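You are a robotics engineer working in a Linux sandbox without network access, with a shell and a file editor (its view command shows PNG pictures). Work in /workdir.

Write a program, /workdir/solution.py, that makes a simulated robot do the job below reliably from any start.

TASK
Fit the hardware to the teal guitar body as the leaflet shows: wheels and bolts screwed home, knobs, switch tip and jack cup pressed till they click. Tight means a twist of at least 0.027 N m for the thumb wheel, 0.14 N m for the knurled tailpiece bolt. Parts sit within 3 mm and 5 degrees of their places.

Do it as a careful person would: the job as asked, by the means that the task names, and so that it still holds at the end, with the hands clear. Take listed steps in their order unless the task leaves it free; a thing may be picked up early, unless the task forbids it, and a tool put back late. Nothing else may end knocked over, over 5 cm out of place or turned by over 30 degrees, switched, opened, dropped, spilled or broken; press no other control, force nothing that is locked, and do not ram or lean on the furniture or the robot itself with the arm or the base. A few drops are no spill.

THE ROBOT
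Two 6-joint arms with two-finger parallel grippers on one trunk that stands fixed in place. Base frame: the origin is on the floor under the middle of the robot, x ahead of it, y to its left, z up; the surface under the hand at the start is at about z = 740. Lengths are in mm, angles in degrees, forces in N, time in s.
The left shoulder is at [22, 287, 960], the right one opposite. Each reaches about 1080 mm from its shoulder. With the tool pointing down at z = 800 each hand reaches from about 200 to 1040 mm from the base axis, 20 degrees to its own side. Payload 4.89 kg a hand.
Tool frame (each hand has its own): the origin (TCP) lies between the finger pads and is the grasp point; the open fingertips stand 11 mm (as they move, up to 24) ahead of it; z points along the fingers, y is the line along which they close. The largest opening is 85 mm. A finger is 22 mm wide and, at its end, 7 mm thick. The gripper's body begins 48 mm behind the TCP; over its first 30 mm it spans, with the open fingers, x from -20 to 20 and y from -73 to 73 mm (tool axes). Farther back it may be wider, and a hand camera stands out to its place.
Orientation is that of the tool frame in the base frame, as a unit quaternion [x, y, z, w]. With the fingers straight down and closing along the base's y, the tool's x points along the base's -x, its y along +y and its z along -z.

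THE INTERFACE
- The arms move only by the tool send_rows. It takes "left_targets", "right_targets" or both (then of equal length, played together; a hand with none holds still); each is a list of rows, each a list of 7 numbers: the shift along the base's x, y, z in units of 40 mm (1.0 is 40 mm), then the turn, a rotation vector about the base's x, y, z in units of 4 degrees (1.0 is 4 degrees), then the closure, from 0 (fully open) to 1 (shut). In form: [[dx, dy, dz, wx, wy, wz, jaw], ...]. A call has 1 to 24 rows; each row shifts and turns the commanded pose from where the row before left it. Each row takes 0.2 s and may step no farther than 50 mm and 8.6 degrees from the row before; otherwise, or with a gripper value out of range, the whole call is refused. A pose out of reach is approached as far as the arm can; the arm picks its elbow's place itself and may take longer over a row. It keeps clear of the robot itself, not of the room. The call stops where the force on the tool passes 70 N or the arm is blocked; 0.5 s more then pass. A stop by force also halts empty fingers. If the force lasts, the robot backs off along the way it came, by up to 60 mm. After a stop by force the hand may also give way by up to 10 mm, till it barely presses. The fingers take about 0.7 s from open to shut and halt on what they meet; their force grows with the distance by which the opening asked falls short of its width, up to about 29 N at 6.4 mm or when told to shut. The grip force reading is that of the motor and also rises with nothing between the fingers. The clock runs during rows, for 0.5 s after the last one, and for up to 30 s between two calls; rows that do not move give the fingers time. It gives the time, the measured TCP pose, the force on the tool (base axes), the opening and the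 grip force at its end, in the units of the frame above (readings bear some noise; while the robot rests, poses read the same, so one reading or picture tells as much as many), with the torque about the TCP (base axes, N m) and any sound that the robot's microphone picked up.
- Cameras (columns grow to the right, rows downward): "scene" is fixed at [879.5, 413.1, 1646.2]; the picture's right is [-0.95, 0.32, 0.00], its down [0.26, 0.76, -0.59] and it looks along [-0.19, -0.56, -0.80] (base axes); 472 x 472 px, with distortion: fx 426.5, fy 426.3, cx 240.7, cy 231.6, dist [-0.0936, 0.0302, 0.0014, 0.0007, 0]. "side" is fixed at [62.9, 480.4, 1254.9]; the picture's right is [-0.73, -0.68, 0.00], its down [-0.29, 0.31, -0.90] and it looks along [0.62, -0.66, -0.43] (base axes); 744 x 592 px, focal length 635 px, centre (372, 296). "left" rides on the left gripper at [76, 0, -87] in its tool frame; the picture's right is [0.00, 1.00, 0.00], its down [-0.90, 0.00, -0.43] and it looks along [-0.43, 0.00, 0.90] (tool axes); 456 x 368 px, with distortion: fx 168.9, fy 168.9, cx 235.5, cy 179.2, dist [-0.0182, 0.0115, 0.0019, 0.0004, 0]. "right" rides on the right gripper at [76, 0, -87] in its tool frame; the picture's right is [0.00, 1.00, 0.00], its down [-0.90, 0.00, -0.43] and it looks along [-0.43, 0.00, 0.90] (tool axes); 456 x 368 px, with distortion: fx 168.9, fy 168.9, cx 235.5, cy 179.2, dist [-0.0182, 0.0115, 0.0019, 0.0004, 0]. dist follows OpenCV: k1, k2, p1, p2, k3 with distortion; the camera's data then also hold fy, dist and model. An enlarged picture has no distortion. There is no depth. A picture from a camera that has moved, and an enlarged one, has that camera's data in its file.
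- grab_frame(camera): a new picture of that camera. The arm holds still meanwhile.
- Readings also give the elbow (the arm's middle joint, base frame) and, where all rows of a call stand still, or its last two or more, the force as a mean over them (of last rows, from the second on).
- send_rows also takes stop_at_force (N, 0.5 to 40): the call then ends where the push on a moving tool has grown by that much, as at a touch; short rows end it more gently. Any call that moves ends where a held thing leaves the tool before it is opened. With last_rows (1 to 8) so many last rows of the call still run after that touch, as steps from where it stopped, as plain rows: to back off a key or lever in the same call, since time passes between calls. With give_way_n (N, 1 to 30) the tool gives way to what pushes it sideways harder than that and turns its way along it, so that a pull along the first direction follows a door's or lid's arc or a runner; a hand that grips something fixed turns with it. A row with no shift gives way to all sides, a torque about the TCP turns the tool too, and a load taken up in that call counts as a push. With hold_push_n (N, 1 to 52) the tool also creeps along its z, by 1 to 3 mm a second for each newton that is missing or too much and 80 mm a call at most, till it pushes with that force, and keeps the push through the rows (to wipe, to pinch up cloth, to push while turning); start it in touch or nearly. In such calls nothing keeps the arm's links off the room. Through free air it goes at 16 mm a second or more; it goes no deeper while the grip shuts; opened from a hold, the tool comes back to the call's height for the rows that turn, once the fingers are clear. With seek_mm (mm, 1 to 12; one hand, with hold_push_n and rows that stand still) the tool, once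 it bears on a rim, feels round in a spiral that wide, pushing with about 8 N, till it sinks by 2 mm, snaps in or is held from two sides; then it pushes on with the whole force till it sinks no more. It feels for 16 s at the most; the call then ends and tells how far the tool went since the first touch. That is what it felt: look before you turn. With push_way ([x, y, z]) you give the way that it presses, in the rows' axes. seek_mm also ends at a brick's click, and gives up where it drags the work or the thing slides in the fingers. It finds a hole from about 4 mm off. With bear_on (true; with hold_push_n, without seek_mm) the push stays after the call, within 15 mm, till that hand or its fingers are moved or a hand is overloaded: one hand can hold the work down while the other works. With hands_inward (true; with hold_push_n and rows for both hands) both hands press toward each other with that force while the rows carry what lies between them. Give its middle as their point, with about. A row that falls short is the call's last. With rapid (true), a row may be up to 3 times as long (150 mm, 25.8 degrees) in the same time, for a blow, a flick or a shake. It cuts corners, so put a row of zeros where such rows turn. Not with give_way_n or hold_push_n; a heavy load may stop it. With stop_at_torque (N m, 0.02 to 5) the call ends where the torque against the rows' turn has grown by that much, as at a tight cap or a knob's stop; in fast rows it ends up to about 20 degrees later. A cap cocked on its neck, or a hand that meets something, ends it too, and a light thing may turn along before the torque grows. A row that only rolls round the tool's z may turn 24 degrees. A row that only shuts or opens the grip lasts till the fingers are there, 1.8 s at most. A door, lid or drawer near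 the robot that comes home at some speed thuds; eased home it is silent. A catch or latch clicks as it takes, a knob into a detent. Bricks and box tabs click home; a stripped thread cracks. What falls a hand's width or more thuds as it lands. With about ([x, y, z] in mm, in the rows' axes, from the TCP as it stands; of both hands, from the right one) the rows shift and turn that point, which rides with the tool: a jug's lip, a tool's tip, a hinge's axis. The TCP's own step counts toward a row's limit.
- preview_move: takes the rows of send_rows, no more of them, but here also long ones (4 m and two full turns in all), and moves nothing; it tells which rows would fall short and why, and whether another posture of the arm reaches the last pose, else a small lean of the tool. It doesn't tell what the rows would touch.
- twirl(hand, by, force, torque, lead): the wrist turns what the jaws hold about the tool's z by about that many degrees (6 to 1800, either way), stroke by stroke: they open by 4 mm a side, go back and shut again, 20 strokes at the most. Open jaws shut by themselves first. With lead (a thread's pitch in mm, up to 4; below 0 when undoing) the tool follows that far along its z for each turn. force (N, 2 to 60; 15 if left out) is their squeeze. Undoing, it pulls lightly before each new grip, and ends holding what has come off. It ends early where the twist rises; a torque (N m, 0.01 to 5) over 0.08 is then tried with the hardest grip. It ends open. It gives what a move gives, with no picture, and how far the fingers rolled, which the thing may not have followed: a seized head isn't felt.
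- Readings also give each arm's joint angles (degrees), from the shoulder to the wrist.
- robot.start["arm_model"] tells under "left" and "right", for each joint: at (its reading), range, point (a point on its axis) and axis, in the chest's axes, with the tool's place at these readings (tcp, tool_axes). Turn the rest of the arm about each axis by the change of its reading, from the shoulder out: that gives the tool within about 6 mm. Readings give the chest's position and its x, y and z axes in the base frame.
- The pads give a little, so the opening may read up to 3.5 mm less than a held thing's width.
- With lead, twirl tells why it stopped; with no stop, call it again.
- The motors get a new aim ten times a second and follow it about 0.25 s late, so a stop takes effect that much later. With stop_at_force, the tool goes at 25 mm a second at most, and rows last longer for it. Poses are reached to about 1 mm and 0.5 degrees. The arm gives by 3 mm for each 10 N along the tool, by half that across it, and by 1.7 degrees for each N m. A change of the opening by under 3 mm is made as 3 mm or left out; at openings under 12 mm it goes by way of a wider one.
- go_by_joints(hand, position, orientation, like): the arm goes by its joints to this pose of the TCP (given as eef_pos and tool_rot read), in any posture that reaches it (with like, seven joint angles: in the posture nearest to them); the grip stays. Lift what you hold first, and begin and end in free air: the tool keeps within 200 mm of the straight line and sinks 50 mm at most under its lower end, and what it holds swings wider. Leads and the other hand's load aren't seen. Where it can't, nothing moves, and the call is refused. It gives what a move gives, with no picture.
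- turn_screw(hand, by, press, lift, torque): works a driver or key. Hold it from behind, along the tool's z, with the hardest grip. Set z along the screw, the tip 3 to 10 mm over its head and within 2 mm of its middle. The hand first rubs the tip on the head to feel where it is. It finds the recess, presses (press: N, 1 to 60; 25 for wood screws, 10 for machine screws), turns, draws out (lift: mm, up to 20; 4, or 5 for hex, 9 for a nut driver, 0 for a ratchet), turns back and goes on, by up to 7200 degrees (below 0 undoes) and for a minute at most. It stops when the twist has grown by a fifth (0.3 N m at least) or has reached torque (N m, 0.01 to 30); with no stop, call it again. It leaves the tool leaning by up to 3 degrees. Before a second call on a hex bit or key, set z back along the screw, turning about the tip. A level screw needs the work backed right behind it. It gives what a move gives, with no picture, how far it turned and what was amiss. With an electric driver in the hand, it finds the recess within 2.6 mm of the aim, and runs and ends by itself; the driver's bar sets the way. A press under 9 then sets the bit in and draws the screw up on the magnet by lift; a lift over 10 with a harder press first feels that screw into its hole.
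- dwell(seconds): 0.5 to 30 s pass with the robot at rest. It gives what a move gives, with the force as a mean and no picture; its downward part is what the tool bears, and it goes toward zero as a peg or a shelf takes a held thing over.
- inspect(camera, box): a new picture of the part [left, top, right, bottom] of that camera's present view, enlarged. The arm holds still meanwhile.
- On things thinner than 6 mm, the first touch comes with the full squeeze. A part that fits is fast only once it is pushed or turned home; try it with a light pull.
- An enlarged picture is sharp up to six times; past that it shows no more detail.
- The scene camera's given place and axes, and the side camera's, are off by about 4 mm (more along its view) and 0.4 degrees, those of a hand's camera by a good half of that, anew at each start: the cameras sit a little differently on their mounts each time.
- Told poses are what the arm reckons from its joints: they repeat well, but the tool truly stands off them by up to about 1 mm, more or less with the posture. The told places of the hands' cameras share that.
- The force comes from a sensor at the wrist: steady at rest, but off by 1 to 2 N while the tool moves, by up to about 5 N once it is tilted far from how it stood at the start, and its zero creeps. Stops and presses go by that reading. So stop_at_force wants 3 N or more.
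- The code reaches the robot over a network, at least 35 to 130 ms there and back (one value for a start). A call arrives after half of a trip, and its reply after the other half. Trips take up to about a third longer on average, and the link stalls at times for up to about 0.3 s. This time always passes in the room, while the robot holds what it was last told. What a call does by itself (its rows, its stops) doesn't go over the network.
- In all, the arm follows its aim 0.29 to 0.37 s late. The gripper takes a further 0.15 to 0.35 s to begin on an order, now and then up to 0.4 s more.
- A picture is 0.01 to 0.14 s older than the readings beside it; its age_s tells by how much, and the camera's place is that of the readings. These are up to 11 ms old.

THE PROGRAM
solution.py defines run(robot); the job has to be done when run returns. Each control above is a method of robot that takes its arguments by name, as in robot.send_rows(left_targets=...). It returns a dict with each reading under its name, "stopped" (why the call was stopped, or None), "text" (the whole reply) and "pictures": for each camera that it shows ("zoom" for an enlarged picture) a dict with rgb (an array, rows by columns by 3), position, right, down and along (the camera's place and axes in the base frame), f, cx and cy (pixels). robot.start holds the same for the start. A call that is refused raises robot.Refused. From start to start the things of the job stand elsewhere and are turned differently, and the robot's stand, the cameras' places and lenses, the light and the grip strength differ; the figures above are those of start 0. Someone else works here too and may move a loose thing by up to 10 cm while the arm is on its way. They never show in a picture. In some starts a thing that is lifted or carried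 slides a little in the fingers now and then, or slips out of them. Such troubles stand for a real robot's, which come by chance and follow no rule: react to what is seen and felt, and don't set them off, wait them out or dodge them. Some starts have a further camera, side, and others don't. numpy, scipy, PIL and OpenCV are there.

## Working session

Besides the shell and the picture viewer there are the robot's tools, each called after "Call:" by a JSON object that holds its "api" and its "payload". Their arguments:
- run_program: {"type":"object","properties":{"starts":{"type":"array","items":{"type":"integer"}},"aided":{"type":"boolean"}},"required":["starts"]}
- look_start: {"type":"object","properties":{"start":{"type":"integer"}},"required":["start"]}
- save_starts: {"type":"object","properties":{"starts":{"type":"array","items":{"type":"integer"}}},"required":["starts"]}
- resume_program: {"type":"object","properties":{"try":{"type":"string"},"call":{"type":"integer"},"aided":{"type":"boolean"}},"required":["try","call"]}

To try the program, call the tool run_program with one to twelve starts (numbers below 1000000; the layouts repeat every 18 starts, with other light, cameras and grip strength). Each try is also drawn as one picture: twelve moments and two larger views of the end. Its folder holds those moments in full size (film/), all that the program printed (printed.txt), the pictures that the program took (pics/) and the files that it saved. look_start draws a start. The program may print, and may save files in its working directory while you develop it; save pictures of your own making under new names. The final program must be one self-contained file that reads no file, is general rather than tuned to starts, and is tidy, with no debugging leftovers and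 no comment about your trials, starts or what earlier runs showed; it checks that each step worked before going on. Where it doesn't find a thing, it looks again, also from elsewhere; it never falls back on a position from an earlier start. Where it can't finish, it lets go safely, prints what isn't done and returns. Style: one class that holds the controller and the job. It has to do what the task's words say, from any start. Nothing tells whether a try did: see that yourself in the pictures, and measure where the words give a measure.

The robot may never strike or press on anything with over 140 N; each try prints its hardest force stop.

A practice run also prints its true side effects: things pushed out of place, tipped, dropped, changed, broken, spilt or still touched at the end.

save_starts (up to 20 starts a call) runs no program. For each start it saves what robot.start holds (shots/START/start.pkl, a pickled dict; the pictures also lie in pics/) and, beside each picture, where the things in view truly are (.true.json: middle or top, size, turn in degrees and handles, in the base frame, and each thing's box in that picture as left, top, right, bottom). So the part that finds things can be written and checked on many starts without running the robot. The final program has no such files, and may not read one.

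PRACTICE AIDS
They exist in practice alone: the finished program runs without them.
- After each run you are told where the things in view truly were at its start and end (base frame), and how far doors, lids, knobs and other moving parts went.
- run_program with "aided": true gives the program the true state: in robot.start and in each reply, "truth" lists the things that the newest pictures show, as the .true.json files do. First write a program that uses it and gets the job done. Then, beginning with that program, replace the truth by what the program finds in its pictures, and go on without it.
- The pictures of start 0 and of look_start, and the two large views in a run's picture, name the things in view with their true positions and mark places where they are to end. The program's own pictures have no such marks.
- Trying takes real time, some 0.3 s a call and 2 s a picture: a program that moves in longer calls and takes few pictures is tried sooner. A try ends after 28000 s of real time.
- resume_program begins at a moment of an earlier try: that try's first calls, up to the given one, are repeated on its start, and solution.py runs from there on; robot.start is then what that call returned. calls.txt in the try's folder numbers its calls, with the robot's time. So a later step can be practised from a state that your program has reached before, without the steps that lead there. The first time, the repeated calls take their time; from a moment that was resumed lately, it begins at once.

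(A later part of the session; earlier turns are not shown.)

Call:
{"api": "run_program", "payload": {"starts": [54,55,56,57], "aided": true}}

```text
start 54: the program ran to its end; ended at 1378 s after 237 calls; force stops 0; side effects: none; picture: runs/016_start54/film.png
truly, at the start (base frame, mm): cream pickup middle [913.0, -494.0, 754.0], turned -41.0 degrees; cream pickup middle [796.0, -477.0, 754.0], turned 98.0 degrees; six-saddle bridge middle [513.0, -372.0, 746.0], turned 170.0 degrees; tailpiece middle [630.0, -509.0, 746.0], turned 146.0 degrees; cream switch ring middle [682.0, 145.0, 765.0], turned -90.0 degrees; thumb wheel middle [730.0, 170.0, 766.0], turned -90.0 degrees; knurled tailpiece bolt middle [845.0, 170.0, 758.0], turned -90.0 degrees; orange ribbed knob middle [575.0, 172.0, 748.0], turned -162.0 degrees; black ribbed knob middle [577.0, 100.0, 748.0], turned -2.0 degrees; thumb wheel middle [743.0, 133.0, 758.0], turned -95.0 degrees; knurled tailpiece bolt middle [845.0, 120.0, 758.0], turned -90.0 degrees; orange ribbed knob middle [918.0, 149.0, 748.0], turned 89.0 degrees; black ribbed knob middle [697.0, 211.0, 748.0], turned 80.0 degrees; cream switch tip middle [672.0, 116.0, 761.0], turned 73.0 degrees; jack cup middle [785.0, 120.0, 759.0], turned -90.0 degrees; black lead middle [619.0, 316.0, 743.0]
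truly, at the end (base frame, mm): cream pickup middle [708.0, -257.0, 783.0], turned -89.0 degrees; cream pickup middle [706.0, -160.0, 783.0], turned 91.0 degrees; six-saddle bridge middle [513.0, -372.0, 746.0], turned 170.0 degrees; tailpiece middle [630.0, -509.0, 746.0], turned 146.0 degrees; cream switch ring middle [682.0, 145.0, 765.0], turned -90.0 degrees; thumb wheel middle [742.0, -118.0, 791.0], turned -17.0 degrees; knurled tailpiece bolt middle [845.0, 170.0, 758.0], turned -90.0 degrees; orange ribbed knob middle [575.0, 172.0, 748.0], turned -162.0 degrees; black ribbed knob middle [577.0, 100.0, 748.0], turned -2.0 degrees; thumb wheel middle [668.0, -120.0, 791.0], turned -123.0 degrees; knurled tailpiece bolt middle [845.0, 120.0, 758.0], turned -90.0 degrees; orange ribbed knob middle [918.0, 149.0, 748.0], turned 89.0 degrees; black ribbed knob middle [697.0, 211.0, 748.0], turned 80.0 degrees; cream switch tip middle [672.0, 116.0, 761.0], turned 73.0 degrees; jack cup middle [785.0, 120.0, 759.0], turned -90.0 degrees; black plug middle [600.0, 409.0, 746.0], turned 129.0 degrees
Stopped at the thumb wheel: it is not screwed home. Not done: thumb wheel, bridge, tailpiece, tailpiece bolt, tailpiece bolt, orange knob, orange knob, black knob, black knob, switch ring, switch tip, jack cup.

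start 55: the program ran to its end; ended at 954 s after 251 calls; force stops 0; side effects: bh stud0 is still touched; picture: runs/016_start55/film.png
truly, at the start (base frame, mm): cream pickup middle [873.0, -621.0, 754.0], turned 106.0 degrees; cream pickup middle [734.0, -644.0, 754.0], turned 8.0 degrees; six-saddle bridge middle [652.0, -620.0, 746.0], turned 119.0 degrees; tailpiece middle [554.0, -608.0, 746.0], turned -44.0 degrees; cream switch ring middle [682.0, -5.0, 765.0], turned -90.0 degrees; thumb wheel middle [730.0, 20.0, 766.0], turned -90.0 degrees; knurled tailpiece bolt middle [845.0, 20.0, 758.0], turned -90.0 degrees; orange ribbed knob middle [609.0, -46.0, 748.0], turned -67.0 degrees; black ribbed knob middle [925.0, 44.0, 748.0], turned -29.0 degrees; thumb wheel middle [730.0, -30.0, 766.0], turned -90.0 degrees; knurled tailpiece bolt middle [845.0, -30.0, 758.0], turned -90.0 degrees; orange ribbed knob middle [592.0, 79.0, 748.0], turned -108.0 degrees; black ribbed knob middle [534.0, -53.0, 748.0], turned 16.0 degrees; cream switch tip middle [784.0, -9.0, 761.0], turned -136.0 degrees; jack cup middle [785.0, -30.0, 759.0], turned -90.0 degrees; teal guitar body middle [710.0, -322.0, 775.0], turned -90.0 degrees
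truly, at the end (base frame, mm): cream pickup middle [708.0, -408.0, 783.0], turned 91.0 degrees; cream pickup middle [707.0, -312.0, 783.0], turned 91.0 degrees; six-saddle bridge middle [706.0, -270.0, 800.0], turned 90.0 degrees; tailpiece middle [706.0, -223.0, 791.0], turned -89.0 degrees; cream switch ring middle [682.0, -5.0, 765.0], turned -90.0 degrees; thumb wheel middle [743.0, -269.0, 791.0], turned -85.0 degrees; knurled tailpiece bolt middle [400.0, -480.0, 967.0], turned -90.0 degrees; orange ribbed knob middle [609.0, -46.0, 748.0], turned -67.0 degrees; black ribbed knob middle [925.0, 44.0, 748.0], turned -29.0 degrees; thumb wheel middle [669.0, -270.0, 790.0], turned -90.0 degrees; knurled tailpiece bolt middle [665.0, -224.0, 791.0], turned -108.0 degrees; orange ribbed knob middle [592.0, 79.0, 748.0], turned -108.0 degrees; black ribbed knob middle [534.0, -53.0, 748.0], turned 16.0 degrees; cream switch tip middle [784.0, -9.0, 761.0], turned -136.0 degrees; jack cup middle [785.0, -30.0, 759.0], turned -90.0 degrees; black plug middle [600.0, 259.0, 746.0], turned 129.0 degrees
Stopped at the tailpiece bolt: its site is not to be seen. Not done: tailpiece bolt, tailpiece bolt, orange knob, orange knob, black knob, black knob, switch ring, switch tip, jack cup.

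start 56: the program ran to its end; ended at 514 s after 353 calls; force stops 0; side effects: none; picture: runs/016_start56/film.png
truly, at the start (base frame, mm): cream pickup middle [970.0, -473.0, 754.0], turned 99.0 degrees; cream pickup middle [864.0, -493.0, 754.0], turned -79.0 degrees; six-saddle bridge middle [760.0, -510.0, 746.0], turned 178.0 degrees; tailpiece middle [655.0, -495.0, 746.0], turned 64.0 degrees; cream switch ring middle [732.0, 145.0, 765.0], turned -90.0 degrees; thumb wheel middle [780.0, 170.0, 766.0], turned -90.0 degrees; knurled tailpiece bolt middle [895.0, 170.0, 758.0], turned -90.0 degrees; orange ribbed knob middle [647.0, 216.0, 748.0], turned 86.0 degrees; black ribbed knob middle [583.0, 115.0, 748.0], turned 81.0 degrees; thumb wheel middle [780.0, 120.0, 766.0], turned -90.0 degrees; knurled tailpiece bolt middle [895.0, 120.0, 758.0], turned -90.0 degrees; orange ribbed knob middle [855.0, 228.0, 748.0], turned -128.0 degrees; black ribbed knob middle [566.0, -36.0, 748.0], turned 79.0 degrees; cream switch tip middle [731.0, 109.0, 761.0], turned -98.0 degrees; jack cup middle [835.0, 120.0, 759.0], turned -90.0 degrees; black lead middle [669.0, 316.0, 743.0]
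truly, at the end (base frame, mm): cream pickup middle [809.0, -8.0, 827.0], turned -150.0 degrees; cream pickup middle [802.0, -15.0, 799.0], turned -146.0 degrees; six-saddle bridge middle [760.0, -510.0, 746.0], turned 178.0 degrees; tailpiece middle [655.0, -495.0, 746.0], turned 64.0 degrees; cream switch ring middle [732.0, 145.0, 765.0], turned -90.0 degrees; thumb wheel middle [780.0, 170.0, 766.0], turned -90.0 degrees; knurled tailpiece bolt middle [895.0, 170.0, 758.0], turned -90.0 degrees; orange ribbed knob middle [647.0, 216.0, 748.0], turned 86.0 degrees; black ribbed knob middle [583.0, 115.0, 748.0], turned 81.0 degrees; thumb wheel middle [780.0, 120.0, 766.0], turned -90.0 degrees; knurled tailpiece bolt middle [895.0, 120.0, 758.0], turned -90.0 degrees; orange ribbed knob middle [855.0, 228.0, 748.0], turned -128.0 degrees; black ribbed knob middle [566.0, -36.0, 748.0], turned 79.0 degrees; cream switch tip middle [731.0, 109.0, 761.0], turned -98.0 degrees; jack cup middle [835.0, 120.0, 759.0], turned -90.0 degrees; black plug middle [650.0, 409.0, 746.0], turned 129.0 degrees
Stopped at the pickup: it is nowhere to be seen. Not done: pickup, pickup, thumb wheel, thumb wheel, bridge, tailpiece, tailpiece bolt, tailpiece bolt, orange knob, orange knob, black knob, black knob, switch ring, switch tip, jack cup.

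start 57: the program ran to its end; ended at 771 s after 239 calls; force stops 0; side effects: none; picture: runs/016_start57/film.png
truly, at the start (base frame, mm): cream pickup middle [948.0, -608.0, 754.0], turned -87.0 degrees; cream pickup middle [840.0, -591.0, 754.0], turned 150.0 degrees; six-saddle bridge middle [730.0, -600.0, 746.0], turned -150.0 degrees; tailpiece middle [639.0, -585.0, 746.0], turned 4.0 degrees; cream switch ring middle [732.0, 45.0, 765.0], turned -90.0 degrees; thumb wheel middle [780.0, 70.0, 766.0], turned -90.0 degrees; knurled tailpiece bolt middle [895.0, 70.0, 758.0], turned -90.0 degrees; orange ribbed knob middle [620.0, 18.0, 748.0], turned -88.0 degrees; black ribbed knob middle [992.0, 94.0, 748.0], turned 118.0 degrees; thumb wheel middle [780.0, 20.0, 766.0], turned -90.0 degrees; knurled tailpiece bolt middle [895.0, 20.0, 758.0], turned -90.0 degrees; orange ribbed knob middle [630.0, 90.0, 748.0], turned 75.0 degrees; black ribbed knob middle [678.0, 2.0, 748.0], turned -142.0 degrees; cream switch tip middle [763.0, 5.0, 761.0], turned 155.0 degrees; jack cup middle [835.0, 20.0, 759.0], turned -90.0 degrees; black lead middle [669.0, 216.0, 743.0]
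truly, at the end (base frame, mm): cream pickup middle [765.0, -359.0, 783.0], turned -90.0 degrees; cream pickup middle [765.0, -263.0, 783.0], turned 90.0 degrees; six-saddle bridge middle [762.0, -454.0, 776.0], turned -172.0 degrees; tailpiece middle [639.0, -585.0, 746.0], turned 4.0 degrees; cream switch ring middle [732.0, 45.0, 765.0], turned -90.0 degrees; thumb wheel middle [801.0, -220.0, 791.0], turned -88.0 degrees; knurled tailpiece bolt middle [895.0, 70.0, 758.0], turned -90.0 degrees; orange ribbed knob middle [620.0, 18.0, 748.0], turned -88.0 degrees; black ribbed knob middle [992.0, 94.0, 748.0], turned 118.0 degrees; thumb wheel middle [727.0, -221.0, 791.0], turned -45.0 degrees; knurled tailpiece bolt middle [895.0, 20.0, 758.0], turned -90.0 degrees; orange ribbed knob middle [630.0, 90.0, 748.0], turned 75.0 degrees; black ribbed knob middle [678.0, 2.0, 748.0], turned -142.0 degrees; cream switch tip middle [763.0, 5.0, 761.0], turned 155.0 degrees; jack cup middle [835.0, 20.0, 759.0], turned -90.0 degrees; black plug middle [650.0, 309.0, 746.0], turned 129.0 degrees
Stopped at the bridge: the fingers did not close on it. Not done: bridge, tailpiece, tailpiece bolt, tailpiece bolt, orange knob, orange knob, black knob, black knob, switch ring, switch tip, jack cup.
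```

```bash
cd /workdir && grep -v '^  #' runs/016_start54/log.txt | cut -c1-200; grep twirl runs/016_start54/log.txt | cut -c1-330
```

```text
 glimpse [708.09 -64.91] 0.0 0.83
[0] body [ 0.41 -6.95 -1.25] -0.25 0.77 0.79
[1] bounds [ 956. -140.] 4.0 0.71 -574.0 0.84
[2] holes [ 2.41 -1.32 -1.7 ] 0.9
[3] holes [ 2.23 -0.63 -1.96] 0.91
[4] holes [ 0.9  -1.42 -2.1 ] 0.93
[5] holes [ 3.63 -1.52 -2.09] 0.92
 calibrate left 4 [-2.22  1.18 -1.62  0.11  0.32 -0.37  2.24 -1.75  0.62] 5.45
[6] holes [-2.38  1.68 -1.89] 0.89
[7] holes [-2.68  1.81 -1.2 ] 0.88
[8] holes [-2.64 -2.02 -1.44] 0.93
[9] holes [ 1.09  2.51 -1.33] 0.94
 calibrate right 4 [-1.99  2.78  0.01  0.04  0.03 -0.05 -0.37 -0.1  -0.58] 1.12
[10] survey [ 589.03 -443.29  740.  ]
 tray [ 551.38 -461.49] 90.01 0.48 [0]
[11] survey [ 899.03 -444.4   740.  ]
 tray [ 799.91 -453.75] 0.55 0.25 [0]
[12] survey [741.15 146.17 740.  ]
 tray [763.9  144.77] 0.4 0.87 [np.int64(5), np.int64(0)]
 enter switch ring [682.94 144.23 765.3 ] 0.0 0.99
 enter jack cup [785.87 119.9  758.97] 0.0 0.85
 enter thumb wheel [730.65 169.54 766.49] 0.0 0.92
 enter tailpiece bolt [846.09 120.32 758.51] 0.0 0.82
 enter tailpiece bolt [845.71 170.36 758.46] 0.0 0.76
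[13] survey [561.   106.82 740.  ]
[14] survey [911.   105.56 740.  ]
 enter thumb wheel [743.65 132.12 758.43] 0.0 1.86
 enter pickup [ 796.75 -476.75  753.68] 0.0 1.77
 enter bridge [ 514.35 -371.05  746.45] 0.0 1.76
 enter orange knob [576.   169.99 747.96] 0.0 1.69
 enter orange knob [918.82 149.22 747.91] 0.0 1.68
 enter pickup [ 913.94 -494.73  753.89] 0.0 1.66
 enter black knob [577.66  99.45 748.08] 0.0 1.59
 enter black knob [697.6  210.5  748.08] 0.0 1.59
 enter switch tip [672.96 115.68 762.44] 77.3 1.32
 enter tailpiece [ 631.01 -509.01  746.28] 0.0 1.32
 === step pickup 0
 plan right [37.88 35.   -0.  ] [ 802.65 -472.16  779.34] 67.12 True
[15] sight pickup [-0.06 -0.71  0.03] 0.0 [np.float64(0.81)]
[16] hold pickup [ 1.65 -0.09 -0.37] [ 0.16 -0.53 -0.51] 0.77
 plan right [-30.6   0.    0. ] [755.86 -11.76 822.4 ] 49.0 False
[17] sight pickup [ 0.4  -0.03 -0.48] 0.0 [np.float64(0.77)]
[18] hold pickup [ 1.12 -0.22 -0.42] [-0.08 -0.14 -0.15] 0.67
[19] site [ 0.39 -0.12  0.04] -0.0 0.92
 foot pickup -12.79
[20] on site pickup [ -0.03   0.54 -16.72] 0.06 0.71
 === step pickup 0
 plan right [78.95 25.    0.  ] [ 915.27 -487.89  779.84] 67.12 True
[21] sight pickup [-0.52 -0.03 -0.17] 0.0 [np.float64(0.82)]
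[22] hold pickup [-0.24 -0.31 -0.59] [ 0.1  -1.85 -0.56] 0.67
 plan right [-15.82   0.     0.  ] [756.45 -11.36 822.4 ] 49.0 False
[23] sight pickup [-0.5  -0.32 -0.64] 0.0 [np.float64(0.82)]
[24] hold pickup [ 1.23 -0.25 -0.08] [-0.32 -0.03  0.1 ] 0.71
[25] site [ 0.52 -0.14 -0.17] 0.01 0.93
 foot pickup -2.71
[26] hold pickup [-0.06 -0.05 -0.08] [-0.13  0.12  0.02] 0.72
[27] site [ 0.55 -0.12  0.08] 0.03 0.92
 foot pickup -2.69
[28] hold pickup [-0.05 -0.04 -0.08] [-0.1   0.15 -0.04] 0.72
[29] site [ 0.51  0.09 -0.27] 0.01 0.91
 foot pickup -2.27
 felt pickup -13.88
[30] on site pickup [  1.13  -0.34 -16.82] -0.02 0.7
 === step thumb wheel 0
 plan right [30. -0. -0.] [743.65 132.12 780.32] 34.0 False
[31] sight thumb wheel [-0.73  0.47  0.31] 0.0 [np.float64(0.81)]
[32] hold thumb wheel [ 0.04 -0.04  0.07] [-0.2  -0.37  0.  ] 0.77
[33] site [ 0.24 -0.14  0.  ] 0.0 0.7
 foot thumb wheel 21.33
[34] hold thumb wheel [-0.   -0.04  0.  ] [-0.17 -0.04  0.  ] 0.78
[35] site [ 0.25 -0.27  0.01] 0.0 0.7
 foot thumb wheel 21.53
 felt thumb wheel 7.53
 TROUBLE the arm was stopped (stopped in row 2 (right hand): the held thing left the tool; the commanded pose is now the measured one)
 === step thumb wheel 1
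[36] body [-1.59  0.02  0.36] 0.23 0.67 0.74
[37] on site thumb wheel [-0.   -0.08  4.18] 0.0 0.62
 TROUBLE the arm was stopped (stopped in row 2 (right hand): the held thing left the tool; the commanded pose is now the measured one)
 === step thumb wheel 2
[38] body [-0.74 -0.61  0.96] 0.45 0.66 0.75
[39] on site thumb wheel [-1.17  0.23  3.68] 0.0 0.63
[40] on site thumb wheel [-0.96 -0.08  3.89] 0.0 0.63
 === step thumb wheel 0
 plan right [30. -0. -0.] [742.92 132.59 780.63] 34.0 False
[41] sight thumb wheel [-13.05  -7.41  -0.02] 0.0 [np.float64(0.06)]
 TROUBLE it is no longer there
 === step thumb wheel 1
[42] body [-0.04  0.28  0.52] 0.42 0.69 0.76
[43] on site thumb wheel [3.52 0.18 7.7 ] 0.0 0.06
 plan right [0. 0. 0.] [730.65 169.54 788.38] 34.0 False
[44] sight thumb wheel [-0.63  0.73  0.15] 0.0 [np.float64(0.74)]
[45] hold thumb wheel [ 0.24 -0.   -0.08] [ 0.36 -0.03  0.  ] 0.79
[46] site [-0.4  -0.29  0.03] 0.0 0.63
 foot thumb wheel 7.47
 TROUBLE the arm was stopped (stopped in row 2 (right hand): the held thing left the tool; the commanded pose is now the measured one)
 === step thumb wheel 2
[47] body [-1.02  0.21  0.73] 0.55 0.65 0.75
[48] on site thumb wheel [-0.29 -0.11  3.73] 0.0 0.64
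 TROUBLE the arm was stopped (stopped in row 2 (right hand): the held thing left the tool; the commanded pose is now the measured one)
 === step thumb wheel 3
[49] body [-0.22  0.33  0.56] 0.63 0.66 0.75
[50] on site thumb wheel [-0.35 -0.45  3.7 ] 0.0 0.63
 TROUBLE the arm was stopped (stopped in row 2 (right hand): the held thing left the tool; the commanded pose is now the measured one)
 === step thumb wheel 4
[51] body [-0.93  0.02  0.47] 0.75 0.65 0.75
[52] on site thumb wheel [-0.53  0.2   3.57] 0.0 0.61
[53] on site thumb wheel [-0.65  0.05  3.62] 0.0 0.62
 TROUBLE it is not screwed home
 === step thumb wheel 5
[54] body [-0.04  0.75  0.55] 0.84 0.66 0.74
[55] on site thumb wheel [-0.72 -0.52  3.44] 0.0 0.62
[56] on site thumb wheel [-1.36  0.03  3.69] 0.0 0.61
 TROUBLE it is not screwed home
  #138 t321/94 r twirl {'by': 1800, 'force': 15, 'torque': 0.045, 'lead': 0.7} [673.7, -119.3, 815.2] [-139.5, 0.1, -0.2] F[0.5, 0.2, 0.6] Tz0.0 w29.5 g0.0 fingers rolled: 1040.0 | strokes: 7
  #139 t379/59 r twirl {'by': 1800, 'force': 15, 'torque': 0.045, 'lead': 0.7} [672.9, -119.7, 818.5] [40.5, 0.1, 0.0] F[0.1, -0.3, 0.6] Tz0.04 w3.6 g28.2 fingers rolled: 540.0 | strokes: 4 | stopped: the grip shut on nothing
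  #148 t436/46 r twirl {'by': 1800, 'force': 15, 'torque': 0.045, 'lead': 0.7} [671.8, -119.8, 817.6] [39.8, -0.4, 0.1] F[0.3, 0.0, 0.5] Tz0.03 w3.6 g28.0 fingers rolled: 500.0 | strokes: 4 | stopped: the grip shut on nothing
  #158 t466/20 r twirl {'by': 1800, 'force': 15, 'torque': 0.045, 'lead': 0.7} [670.5, -120.8, 813.0] [-86.8, 0.0, -0.3] F[-0.5, 0.2, 0.6] Tz0.01 w30.7 g0.0 fingers rolled: 73.0 | strokes: 3 | stopped: the twist at the wrist rose to the torque asked for
  #181 t565/69 r twirl {'by': 1800, 'force': 15, 'torque': 0.045, 'lead': 0.7} [744.8, -120.1, 814.4] [-140.1, -0.6, -1.1] F[0.3, -0.1, 0.9] Tz0.02 w30.0 g0.1 fingers rolled: 1040.0 | strokes: 7
  #182 t626/63 r twirl {'by': 1800, 'force': 15, 'torque': 0.045, 'lead': 0.7} [745.3, -119.6, 814.6] [-140.2, -0.2, -0.7] F[0.3, 0.3, 0.9] Tz-0.01 w30.7 g0.0 fingers rolled: 900.0 | strokes: 6
  #183 t657/35 r twirl {'by': 1800, 'force': 15, 'torque': 0.045, 'lead': 0.7} [745.3, -119.4, 818.0] [39.9, 0.7, 0.4] F[0.8, 0.3, 0.9] Tz0.01 w3.6 g28.4 fingers rolled: 180.0 | strokes: 2 | stopped: the grip shut on nothing
  #192 t693/28 r twirl {'by': 1800, 'force': 15, 'torque': 0.045, 'lead': 0.7} [743.7, -119.3, 818.1] [40.1, -0.3, -0.2] F[0.9, -0.3, 1.0] Tz0.0 w3.6 g28.9 fingers rolled: 140.0 | strokes: 2 | stopped: the grip shut on nothing
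  #202 t730/27 r twirl {'by': 1800, 'force': 15, 'torque': 0.045, 'lead': 0.7} [743.3, -119.5, 817.9] [40.2, 0.1, -0.1] F[0.1, 0.6, 1.4] Tz0.01 w3.6 g28.5 fingers rolled: 140.0 | strokes: 2 | stopped: the grip shut on nothing
  #212 t817/66 r twirl {'by': 1800, 'force': 15, 'torque': 0.045, 'lead': 0.7} [742.4, -119.2, 819.5] [-140.2, 0.3, 0.2] F[0.2, 0.1, 0.4] Tz-0.01 w12.7 g0.0 fingers rolled: 1040.0 | strokes: 7
  #213 t882/62 r twirl {'by': 1800, 'force': 15, 'torque': 0.045, 'lead': 0.7} [743.1, -118.6, 820.2] [-139.9, -0.1, -0.0] F[0.5, 0.2, 0.7] Tz0.0 w12.7 g0.1 fingers rolled: 900.0 | strokes: 6
  #214 t950/62 r twirl {'by': 1800, 'force': 15, 'torque': 0.045, 'lead': 0.7} [742.9, -118.7, 820.5] [-140.0, 0.0, -0.1] F[0.4, -0.2, 0.7] Tz0.01 w12.7 g0.0 fingers rolled: 900.0 | strokes: 6
  #215 t1017/61 r twirl {'by': 1800, 'force': 15, 'torque': 0.045, 'lead': 0.7} [742.7, -118.9, 820.9] [-140.1, 0.0, -0.1] F[0.2, -0.5, 1.2] Tz-0.01 w12.7 g0.0 fingers rolled: 900.0 | strokes: 6
  #228 t1096/59 r twirl {'by': 1800, 'force': 15, 'torque': 0.045, 'lead': 0.7} [742.8, -118.1, 819.0] [-139.4, 0.2, -0.3] F[-0.5, -0.8, 1.4] Tz-0.01 w12.7 g0.0 fingers rolled: 860.0 | strokes: 6
  #229 t1164/68 r twirl {'by': 1800, 'force': 15, 'torque': 0.045, 'lead': 0.7} [742.8, -117.2, 818.8] [-139.1, 0.7, 0.1] F[0.3, -0.6, 0.7] Tz-0.01 w12.7 g0.1 fingers rolled: 900.0 | strokes: 6
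  #230 t1233/73 r twirl {'by': 1800, 'force': 15, 'torque': 0.045, 'lead': 0.7} [742.2, -118.2, 819.2] [-138.7, 0.4, 0.2] F[0.1, -1.0, 0.4] Tz-0.01 w12.7 g0.1 fingers rolled: 900.0 | strokes: 6
  #231 t1302/69 r twirl {'by': 1800, 'force': 15, 'torque': 0.045, 'lead': 0.7} [742.5, -118.1, 819.0] [-138.3, 0.1, 0.1] F[0.1, -0.6, 0.9] Tz-0.01 w12.7 g0.0 fingers rolled: 900.0 | strokes: 6
  #232 t1370/82 r twirl {'by': 1800, 'force': 15, 'torque': 0.045, 'lead': 0.7} [742.7, -118.7, 819.7] [-138.1, -0.1, 0.5] F[-0.1, -0.8, 1.7] Tz-0.01 w12.7 g0.0 fingers rolled: 900.0 | strokes: 6
```

```bash
cd /workdir && grep -v '^  #' runs/016_start55/log.txt | grep -v -e ' enter' -e survey | cut -c1-200; grep twirl runs/016_start55/log.txt | cut -c1-330 | sed "s/{'by.*}//"
```

```text
 glimpse [ 712.09 -208.91] 0.0 0.89
[0] body [ -2.5  -17.43   0.6 ] -0.23 0.78 0.73
[1] bounds [ 960. -268.] 2.0 0.72 -730.0 0.83
[2] holes [ 0.57  5.79 -2.65] 0.93
[3] holes [ 0.29  5.24 -2.89] 0.91
[4] holes [ 3.1   2.98 -3.06] 0.92
 calibrate left 3 [-2.27  1.88 -2.   -0.03 -0.15  0.03  0.42  2.56  0.23] 4.8
[5] holes [-0.2  -2.16 -0.98] 0.77
[6] holes [-0.64 -1.66 -0.62] 0.79
[7] holes [ 1.74 -0.84 -0.64] 0.81
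[8] holes [-1.89  0.14 -0.47] 0.83
 calibrate right 4 [ 1.27  0.86  0.32  0.05  0.17  0.08 -0.01 -0.02 -0.32] 0.52
 tray [ 648.55 -506.83] -0.29 0.52 [0]
 tray [ 794.24 -603.08] 0.41 0.24 [0]
 tray [762.66  -4.78] -0.21 0.83 [np.int64(6), np.int64(0)]
 === step pickup 0
 plan right [-82.28 -15.     0.  ] [ 733.34 -639.41  779.24] 49.0 False
[14] sight pickup [ 0.3  -1.65  0.04] 0.0 [np.float64(0.79)]
[15] hold pickup [ 1.16  0.38 -0.67] [0.35 0.55 0.  ] 0.66
[16] site [-0.13  0.16  0.12] 0.07 0.95
 foot pickup -0.33
[17] hold pickup [ 0.09  0.06 -0.1 ] [ 0.16 -0.01  0.04] 0.65
[18] site [0.16 0.3  0.16] 0.09 0.95
 foot pickup -1.23
 felt pickup -15.45
[19] on site pickup [  0.12   0.3  -16.5 ] 0.24 0.71
 === step pickup 0
 plan right [45.92 15.    0.  ] [ 875.88 -617.48  779.27] 67.12 True
[20] sight pickup [-0.12 -0.81  0.02] 0.0 [np.float64(0.82)]
[21] hold pickup [ 1.37  0.02 -0.89] [-0.11 -0.17 -0.43] 0.75
 plan right [-0.77  0.    0.  ] [ 755.43 -162.4   822.4 ] 49.0 False
[22] sight pickup [0.2  0.02 0.14] 0.0 [np.float64(0.83)]
[23] hold pickup [-0.04  0.22 -0.36] [ 0.07  0.87 -0.12] 0.69
[24] site [ 0.61 -0.02  0.05] 0.05 0.9
 foot pickup -13.42
[25] on site pickup [  0.69  -0.46 -16.44] 0.08 0.71
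 === step thumb wheel 0
 plan right [0. 0. 0.] [729.51 -29.84 788.39] 34.0 False
[26] sight thumb wheel [0.31 0.15 0.16] 0.0 [np.float64(0.74)]
[27] hold thumb wheel [0.48 0.12 0.04] [-0.4  -0.67 -0.  ] 0.75
[28] site [ 0.27 -0.15 -0.  ] 0.0 0.64
 foot thumb wheel 7.61
 TROUBLE the arm was stopped (stopped in row 2 (right hand): the held thing left the tool; the commanded pose is now the measured one)
 === step thumb wheel 1
[29] body [-2.22  0.21  1.64] 0.02 0.7 0.72
[30] on site thumb wheel [-0.35  0.14  3.92] 0.0 0.6
 TROUBLE the arm was stopped (stopped in row 2 (right hand): the held thing left the tool; the commanded pose is now the measured one)
 === step thumb wheel 2
[31] body [-1.13  0.18  1.6 ] 0.19 0.69 0.7
[32] on site thumb wheel [-0.3  -0.34  4.05] 0.0 0.6
[33] on site thumb wheel [-0.14 -0.25  3.8 ] 0.0 0.59
 === step thumb wheel 0
 plan right [0. 0. 0.] [729.82 -29.69 788.55] 34.0 False
[34] sight thumb wheel [  1.5  -13.4   -0.04] 0.0 [np.float64(0.1)]
 TROUBLE it is no longer there
 === step thumb wheel 1
[35] body [ 0.3  -0.06  1.48] 0.16 0.7 0.73
[36] on site thumb wheel [3.5  0.01 7.64] 0.0 0.06
 plan right [0. 0. 0.] [730.02  20.48 788.4 ] 34.0 False
[37] sight thumb wheel [-0.06 -0.09  0.17] 0.0 [np.float64(0.75)]
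[38] hold thumb wheel [0.11 0.27 0.06] [ 0.29 -0.12  0.  ] 0.74
[39] site [-0.12 -0.09  0.06] 0.0 0.68
 foot thumb wheel 7.53
 TROUBLE the arm was stopped (stopped in row 2 (right hand): the held thing left the tool; the commanded pose is now the measured one)
 === step thumb wheel 2
[40] body [-0.7   0.27  1.56] 0.31 0.7 0.74
[41] on site thumb wheel [-0.67  0.18  3.79] 0.0 0.58
[42] on site thumb wheel [-0.8   0.22  3.63] 0.0 0.59
 === step bridge 0
 plan right [28.97 15.    0.  ] [ 655.89 -617.42  767.4 ] 27.0 False
[43] sight bridge [ 0.19 -0.17  0.34] 0.0 [np.float64(0.81)]
[44] hold bridge [ 0.38  0.16 -0.29] [ 0.24 -0.02 -0.2 ] 0.74
[45] site [-0.76 -0.07 -0.13] -0.04 0.64
 foot bridge 8.18
[46] on site bridge [-1.14 -0.46  8.25] -0.26 0.78
 === step tailpiece 0
 plan right [46.22  0.   -0.  ] [ 554.03 -607.45  765.66] 32.0 False
[47] sight tailpiece [-0.26 -0.18 -0.12] 0.0 [np.float64(0.66)]
[48] hold tailpiece [ 0.37  0.16 -0.31] [ 0.07 -0.47 -0.22] 0.81
[49] site [-1.01 -0.07  0.15] 0.29 0.77
 foot tailpiece -0.43
[50] on site tailpiece [-0.43 -0.13 -0.67] 0.15 0.87
 === step tailpiece bolt 0
 plan right [0. 0. 0.] [844.61 -30.04 790.41] 34.0 False
[51] sight tailpiece bolt [0.21 0.28 0.16] 0.0 [np.float64(0.57)]
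[52] hold tailpiece bolt [ 0.37 -0.59  0.14] [-1.15 -0.27  0.  ] 0.55
[53] site [-0.74 -0.23  0.01] 0.0 0.91
 foot tailpiece bolt -1.29
[54] on site tailpiece bolt [-1.34 -0.46 -8.26] 0.0 0.41
 TROUBLE it is not on its site
 === step tailpiece bolt 1
[55] body [-0.15 -0.34  1.14] 0.29 0.64 0.73
[56] on site tailpiece bolt [-1.53 -0.04 -7.53] 0.0 0.41
 plan right [0. 0. 0.] [844.83  19.93 790.37] 34.0 False
[57] sight tailpiece bolt [-0.03  0.6   0.27] 0.0 [np.float64(0.57)]
[58] hold tailpiece bolt [0.86 0.16 0.17] [-0.11 -1.66 -0.  ] 0.58
[59] site [-1.38  4.47  0.01] 0.0 0.23
 TROUBLE its site is not to be seen
 === step tailpiece bolt 2
[60] body [ 0.06 -0.17  1.21] 0.27 0.63 0.73
[61] hold tailpiece bolt [ 0.12 -0.06  0.06] [-0.09 -0.26 -0.  ] 0.58
[62] site [-1.73  4.84  0.01] 0.0 0.26
 TROUBLE its site is not to be seen
 === step tailpiece bolt 3
[63] body [-0.   -0.16  1.08] 0.28 0.64 0.73
[64] hold tailpiece bolt [-0.06 -0.11 -0.05] [-0.11  0.1  -0.  ] 0.6
[65] site [-1.56  4.79  0.01] 0.0 0.25
 TROUBLE its site is not to be seen
 === step tailpiece bolt 4
[66] body [-0.43 -0.05  0.95] 0.26 0.63 0.73
[67] hold tailpiece bolt [ 0.04 -0.03 -0.05] [-0.03  0.   -0.  ] 0.59
[68] site [-1.53  5.08  0.  ] 0.0 0.25
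 TROUBLE its site is not to be seen
 === step tailpiece bolt 5
[69] body [ 0.42 -0.03  1.03] 0.29 0.64 0.74
[70] hold tailpiece bolt [ 0.1   0.03 -0.06] [ 0.04 -0.09  0.  ] 0.58
[71] site [-1.78  4.95 -0.  ] 0.0 0.23
 TROUBLE its site is not to be seen
  #107 t250/80 r twirl  [673.0, -269.7, 815.3] [-150.2, 0.2, 0.1] F[0.2, 0.1, 0.3] Tz0.0 w29.7 g0.1 fingers rolled: 1050.0 | strokes: 7
  #108 t315/85 r twirl  [672.8, -269.8, 814.6] [-150.1, 0.2, 0.1] F[0.1, 0.5, 0.1] Tz0.0 w29.7 g0.0 fingers rolled: 900.0 | strokes: 6
  #109 t346/39 r twirl  [672.6, -270.0, 817.5] [30.3, 0.1, 0.5] F[0.0, 0.8, 0.2] Tz0.01 w3.6 g33.8 fingers rolled: 180.0 | strokes: 2 | stopped: the grip shut on nothing
  #119 t381/21 r twirl  [670.6, -270.8, 817.7] [-64.7, 0.1, 0.1] F[0.3, 0.7, -0.1] Tz0.0 w3.6 g33.4 fingers rolled: 99.0 | strokes: 2 | stopped: the grip shut on nothing
  #128 t434/34 r twirl  [670.1, -270.1, 818.5] [-19.5, -0.3, 0.1] F[0.1, 0.5, -0.3] Tz-0.01 w12.9 g0.1 fingers rolled: 178.0 | strokes: 5 | stopped: the twist at the wrist rose to the torque asked for
  #151 t533/76 r twirl  [743.3, -269.7, 814.8] [-149.8, -0.1, 0.2] F[0.5, 1.0, 0.1] Tz-0.01 w29.7 g0.0 fingers rolled: 1050.0 | strokes: 7
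  #152 t597/73 r twirl  [743.6, -269.5, 814.0] [-149.1, -0.5, 0.1] F[0.2, 0.8, 0.5] Tz-0.01 w29.7 g0.1 fingers rolled: 900.0 | strokes: 6
  #153 t635/48 r twirl  [744.3, -269.0, 817.3] [0.6, 0.2, -0.5] F[0.2, 0.3, 0.3] Tz0.0 w3.6 g34.1 fingers rolled: 199.0 | strokes: 3 | stopped: the grip shut on nothing
  #162 t662/15 r twirl  [743.2, -268.6, 814.0] [-3.6, 0.1, 0.2] F[0.3, 2.8, 0.6] Tz-0.01 w30.4 g0.0 fingers rolled: 0.0 | strokes: 2 | stopped: the twist at the wrist rose to the torque asked for
  #206 t790/85 r twirl  [664.7, -224.2, 827.6] [-149.6, 0.8, -0.5] F[0.1, 0.4, 0.4] Tz-0.01 w29.7 g0.0 fingers rolled: 1050.0 | strokes: 7
  #207 t854/85 r twirl  [664.4, -224.2, 826.5] [-149.4, 0.6, -0.5] F[0.0, 1.1, 0.2] Tz-0.01 w29.0 g0.0 fingers rolled: 900.0 | strokes: 6
  #208 t890/52 r twirl  [664.3, -224.4, 826.6] [28.7, -0.5, 1.1] F[0.4, 1.1, 0.3] Tz-0.03 w29.0 g0.1 fingers rolled: 225.0 | strokes: 4 | stopped: the twist at the wrist rose to the torque asked for
```

```bash
cd /workdir && sed -n '/^\[32\]/,/^\[37\]/p' runs/016_start54/log.txt | cut -c1-300
```

```text
[32] hold thumb wheel [ 0.04 -0.04  0.07] [-0.2  -0.37  0.  ] 0.77
[33] site [ 0.24 -0.14  0.  ] 0.0 0.7
  #130 t245/2 r 2  [673.1, -122.3, 834.2] [0.5, 0.5, -0.8] F[0.3, 0.1, 0.4] Tz0.03 w19.7 g31.5 
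  #131 t246/3 r 13 {'stop_at_force': 4} [673.3, -122.5, 831.0] [0.5, 0.5, -0.8] F[1.1, -0.3, 1.6] Tz0.0 w19.7 g31.3 stopped in row 5 (rightF's lin
 foot thumb wheel 21.33
  #132 t248/2 r 3  [685.6, -122.3, 849.6] [0.5, 0.5, -0.8] F[0.5, 0.3, 0.4] Tz-0.01 w19.7 g32.1 
[34] hold thumb wheel [-0.   -0.04  0.  ] [-0.17 -0.04  0.  ] 0.78
[35] site [ 0.25 -0.27  0.01] 0.0 0.7
  #135 t249/2 r 2  [673.7, -121.0, 833.9] [0.5, 0.5, -0.3] F[0.5, 0.2, 0.9] Tz-0.01 w19.7 g31.9 
  #136 t251/2 r 13 {'stop_at_force': 4} [673.5, -121.1, 831.2] [0.5, 0.5, -0.3] F[0.5, -0.1, 0.9] Tz0.02 w19.7 g32.0 stopped in row 4 (rightF's lin
 foot thumb wheel 21.53
  #137 t257/13 r 3 {'hold_push_n': 6, 'seek_mm': 3, 'push_way': [0, 0, -1]} [672.0, -119.5, 817.2] [0.3, 0.2, -0.3] F[-0.3, 0.0, 1.0] Tz0.01 w19.7 g31.4 the right tool went since the first touch: [-1.4, 1.6, -13.6] | stopped in row 3 (right hand): it sank and bears again, or is held from two sides; 
 felt thumb wheel 7.53
  #138 t321/94 r twirl {'by': 1800, 'force': 15, 'torque': 0.045, 'lead': 0.7} [673.7, -119.3, 815.2] [-139.5, 0.1, -0.2] F[0.5, 0.2, 0.6] Tz0.0 w29.5 g0.0 fingers rolled: 1040.0 | strokes: 7
  #139 t379/59 r twirl {'by': 1800, 'force': 15, 'torque': 0.045, 'lead': 0.7} [672.9, -119.7, 818.5] [40.5, 0.1, 0.0] F[0.1, -0.3, 0.6] Tz0.04 w3.6 g28.2 fingers rolled: 540.0 | strokes: 4 | stopped: the grip shut on nothing
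  #140 t380/2 r 2  [672.8, -120.3, 843.7] [40.5, 0.3, -0.2] F[0.3, -0.4, 0.9] Tz0.02 w4.1 g0.0 stopped in row 2 (right hand): the held thing left the tool; the commanded pose is now the measured one
 TROUBLE the arm was stopped (stopped in row 2 (right hand): the held thing left the tool; the commanded pose is now the measured one)
 === step thumb wheel 1
  #141 t381/1 r 3  [672.6, -120.1, 883.4] [40.5, 0.4, -0.4] F[-0.2, -0.7, -0.2] Tz-0.01 w4.1 g0.1 
  #142 t384/2 r 8  [736.9, -172.7, 1095.2] [0.1, 0.0, -0.1] F[0.4, 0.0, 0.9] Tz0.0 w85.2 g0.0 
[36] body [-1.59  0.02  0.36] 0.23 0.67 0.74
  #144 t389/3 r 9  [672.3, -120.3, 842.4] [0.2, 0.1, -0.1] F[0.3, -0.1, 0.6] Tz0.01 w26.4 g0.0 
[37] on site thumb wheel [-0.   -0.08  4.18] 0.0 0.62
```

```bash
cd /workdir && ls runs | head -30 | tr '\n' ' '; grep -l stop_at_torque runs/*/log.txt runs/*/printed.txt; for f in $(grep -l stop_at_torque runs/*/log.txt); do echo $f; grep -A0 -e stop_at_torque -e twirl $f | cut -c1-260 | head -50; done
```

```text
002_start0 003_start0 004_start6 005_start0 006_start0 006_start2 007_start4 008_start18 008_start19 008_start20 008_start21 008_start22 008_start23 008_start24 008_start25 008_start26 009_start27 009_start28 009_start29 009_start30 009_start31 009_start32 009_start33 009_start34 009_start35 010_start28 011_start28 012_start28 013_start36 014_start37 runs/012_start28/log.txt
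runs/012_start28/log.txt
  #35 t68/3 r 2 {'stop_at_torque': 0.06} [672.1, -119.3, 816.9] [120.1, -0.9, -0.7] F[3.0, 2.8, -0.1] Tz0.01 w20.0 g18.1 
--
  #40 t74/3 r 1 {'stop_at_torque': 0.06} [671.5, -120.0, 816.3] [-170.1, 0.4, -0.4] F[-0.7, -3.4, 0.0] Tz0.0 w19.6 g17.9 right hand out of reach, approached as far as the arm can: row 1 (row 1: joint 6 at its end (1 is at the shoulder); short by 1.0 mm and 10.
--
  #45 t80/3 r 1 {'stop_at_torque': 0.06} [671.5, -119.9, 815.2] [-169.8, 0.3, 0.0] F[1.6, -5.3, -0.4] Tz0.0 w19.6 g18.3 right hand out of reach, approached as far as the arm can: row 1 (row 1: joint 6 at its end (1 is at the shoulder); short by 1.0 mm and 10.0
--
  #50 t86/3 r 1 {'stop_at_torque': 0.06} [672.0, -119.7, 814.1] [-169.9, 0.4, 0.4] F[1.5, -5.2, 0.2] Tz0.0 w19.6 g18.3 right hand out of reach, approached as far as the arm can: row 1 (row 1: joint 6 at its end (1 is at the shoulder); short by 1.0 mm and 10.0 
--
  #55 t92/3 r 1 {'stop_at_torque': 0.06} [672.2, -119.5, 813.0] [-169.4, 0.6, 0.5] F[2.1, -4.8, -0.4] Tz0.01 w19.2 g17.6 right hand out of reach, approached as far as the arm can: row 1 (row 1: joint 6 at its end (1 is at the shoulder); short by 1.0 mm and 10.
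--
  #60 t98/3 r 1 {'stop_at_torque': 0.06} [672.5, -119.2, 811.8] [-169.6, 0.5, 0.7] F[1.0, -5.2, 0.1] Tz0.0 w19.2 g18.4 right hand out of reach, approached as far as the arm can: row 1 (row 1: joint 6 at its end (1 is at the shoulder); short by 1.0 mm and 10.0 
--
  #63 t168/98 r twirl {'by': 1800, 'force': 15, 'torque': 0.045, 'lead': 0.7} [672.1, -120.1, 808.6] [-119.7, -0.5, 0.6] F[0.6, 0.2, -0.8] Tz0.0 w29.2 g0.1 fingers rolled: 1210.0 | strokes: 7
  #64 t226/82 r twirl {'by': 1800, 'force': 15, 'torque': 0.045, 'lead': 0.7} [673.0, -119.3, 808.3] [11.5, -0.3, -0.8] F[0.2, 0.2, -0.8] Tz0.01 w29.2 g0.1 fingers rolled: 376.0 | strokes: 7 | stopped: the twist at the wrist rose to the torque asked for
--
  #138 t342/2 l 1 {'stop_at_torque': 0.1} [668.6, -73.6, 831.8] [146.3, -0.3, 0.8] F[-4.6, -2.5, 0.6] Tz-0.01 w20.0 g17.5 left hand out of reach, approached as far as the arm can: row 1 (row 1: joint 6 at its end (1 is at the shoulder); short by 1.0 mm and 10.
--
  #143 t348/2 l 1 {'stop_at_torque': 0.1} [668.4, -73.7, 830.6] [146.3, -0.3, 1.0] F[-2.0, -5.5, 0.6] Tz0.02 w20.0 g17.6 left hand out of reach, approached as far as the arm can: row 1 (row 1: joint 6 at its end (1 is at the shoulder); short by 1.0 mm and 10.0
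--
  #148 t355/2 l 1 {'stop_at_torque': 0.1} [668.7, -73.9, 829.6] [146.8, -0.2, 1.3] F[0.2, -3.8, 0.5] Tz0.02 w20.0 g17.7 left hand out of reach, approached as far as the arm can: row 1 (row 1: joint 6 at its end (1 is at the shoulder); short by 1.0 mm and 10.0 
--
  #151 t424/111 l twirl {'by': 1800, 'force': 15, 'torque': 0.2, 'lead': 1.25} [668.4, -73.8, 825.1] [-163.3, -1.4, 0.4] F[0.1, 0.4, 1.2] Tz0.0 w30.0 g0.1 fingers rolled: 1210.0 | strokes: 7
  #152 t486/96 l twirl {'by': 1800, 'force': 15, 'torque': 0.2, 'lead': 1.25} [668.9, -73.9, 822.9] [177.1, -1.4, 0.5] F[-0.9, 1.2, 0.6] Tz0.02 w29.2 g0.0 fingers rolled: 920.0 | strokes: 6
  #153 t509/41 l twirl {'by': 1800, 'force': 15, 'torque': 0.2, 'lead': 1.25} [668.8, -73.7, 823.0] [1.4, 1.4, -0.7] F[-0.9, 0.7, 0.3] Tz0.01 w29.2 g0.2 fingers rolled: 45.0 | strokes: 2 | stopped: the twist at the wrist rose to the torque asked for
```

```bash
cd /workdir && grep -v '^  #' runs/016_start56/log.txt | cut -c1-170 | head -90
```

```text
 glimpse [760.09 -48.91] 0.0 0.78
[0] body [  1.53 -22.96  -1.44] 0.03 0.77 0.81
[1] bounds [ 952. -152.] 0.0 0.58 -574.0 0.87
[2] holes [-1.61 -3.28  2.09] 0.94
[3] holes [-2.19 -3.65  1.68] 0.94
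[4] holes [ 0.17 -2.9   1.54] 0.97
[5] holes [-2.91 -1.79  1.56] 0.97
 calibrate left 4 [ 1.96  0.4   1.84  0.19 -0.13 -0.04 -1.34 -2.06 -0.08] 4.91
[6] holes [ 1.83  1.95 -2.01] 0.92
[7] holes [ 1.71  1.39 -1.94] 0.91
[8] holes [-1.6   2.43 -1.73] 0.95
[9] holes [ 1.49 -1.96 -1.55] 0.94
 calibrate right 4 [-1.02 -1.28 -2.25 -0.01 -0.17 -0.1  -0.47 -0.07  0.1 ] 0.98
[10] survey [ 640.11 -444.1   740.  ]
 tray [ 599.95 -462.4 ] 90.11 0.62 [np.int64(0), np.int64(0)]
[11] survey [ 950.11 -443.85  740.  ]
 tray [1037.71 -411.47] -0.35 0.54 [0]
[12] survey [789.63 146.02 740.  ]
 tray [813.04 144.96] -0.02 0.94 [np.int64(6), np.int64(0)]
 enter switch ring [732.21 144.93 765.24] 0.0 0.99
 enter jack cup [834.96 119.83 758.97] 0.0 0.83
 enter thumb wheel [780.13 119.87 766.41] 0.0 0.88
 enter thumb wheel [780.11 169.89 766.44] 0.0 0.91
 enter tailpiece bolt [895.2  119.85 758.5 ] 0.0 0.81
 enter tailpiece bolt [895.19 169.85 758.46] 0.0 0.76
[13] survey [609.66 105.87 740.  ]
[14] survey [959.66 106.16 740.  ]
 enter pickup [ 863.55 -493.53  753.68] 0.0 1.76
 enter black knob [583.12 114.4  748.18] 0.0 1.74
 enter orange knob [855.18 227.5  748.05] 0.0 1.72
 enter pickup [ 970.11 -472.63  753.7 ] 0.0 1.69
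 enter orange knob [647.1  216.24 747.99] 0.0 1.69
 enter black knob [565.78 -35.85 747.98] 0.0 1.6
 enter bridge [ 760.3  -509.79  746.42] 0.0 1.54
 enter tailpiece [ 654.61 -495.61  746.18] 0.0 1.51
 enter switch tip [731.54 108.22 761.91] 83.0 1.37
 === step pickup 0
 plan right [56.59 30.   -0.  ] [ 867.65 -487.31  779.58] 85 True
[15] sight pickup [ 0.16  0.46 -0.17] 0.0 [np.float64(0.81)]
[16] hold pickup [3.87 4.34 0.02] [ 0.06 -0.06 -0.35] 0.16
 plan right [-45.43   0.     0.  ] [805.74 -11.81 822.4 ] 49.0 False
[17] sight pickup [-3.57 -2.56 -0.  ] 0.0 [np.float64(0.18)]
 TROUBLE it is no longer there
 === step pickup 1
[18] body [-0.21 -0.47  0.27] 0.03 0.7 0.81
[19] on site pickup [ -3.35   0.67 -21.49] 0.01 0.38
 plan right [143.58  35.     0.  ] [ 964.1  -468.19  779.36] 85 True
[20] sight pickup [ 0.29 -0.04  0.03] 0.0 [np.float64(0.77)]
[21] hold pickup [ 1.46 -5.16  0.06] [-0.26  0.08  1.54] 0.21
 plan right [-58.42   0.    -0.  ] [806.29 -12.42 822.4 ] 49.0 False
[22] sight pickup [-4.01 -2.7  -0.18] 0.0 [np.float64(0.31)]
 TROUBLE it is no longer there
 === step pickup 2
[23] body [-0.14  0.08  0.14] 0.03 0.67 0.82
[24] on site pickup [ -3.55   0.25 -21.06] -0.0 0.38
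[25] survey [806.29 -12.42 740.  ]
[26] survey [789.36 145.62 740.  ]
[27] survey [ 909.5  -174.33  740.  ]
[28] survey [959.38 105.69 740.  ]
[29] survey [609.38 105.54 740.  ]
[30] survey [ 629.5  -174.46  740.  ]
[31] survey [659.26 375.56 740.  ]
[32] survey [959.26 375.69 740.  ]
[33] survey [ 949.62 -444.31  740.  ]
[34] survey [ 639.62 -444.45  740.  ]
[35] survey [ 799.65 -494.38  740.  ]
 TROUBLE it is nowhere to be seen
 === step pickup 3
[36] body [ 0.11 -0.03  0.21] 0.02 0.67 0.81
[37] on site pickup [ -3.74   0.38 -21.09] -0.01 0.38
[38] survey [806.29 -12.42 740.  ]
[39] survey [789.47 145.58 740.  ]
[40] survey [ 909.61 -174.37  740.  ]
[41] survey [959.49 105.65 740.  ]
[42] survey [609.49 105.51 740.  ]
[43] survey [ 629.61 -174.48  740.  ]
[44] survey [659.38 375.53 740.  ]
[45] survey [959.38 375.65 740.  ]
[46] survey [ 949.72 -444.35  740.  ]
[47] survey [ 639.72 -444.48  740.  ]
[48] survey [ 799.74 -494.41  740.  ]
 TROUBLE it is nowhere to be seen
 === step pickup 4
[49] body [-0.06  0.23  0.43] 0.03 0.68 0.82
[50] on site pickup [ -1.26   0.22 -20.67] -0.02 0.34
[51] survey [806.29 -12.42 740.  ]
[52] survey [789.38 145.82 740.  ]
[53] survey [ 909.56 -174.11  740.  ]
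[54] survey [959.4  105.92 740.  ]
[55] survey [609.4  105.72 740.  ]
```

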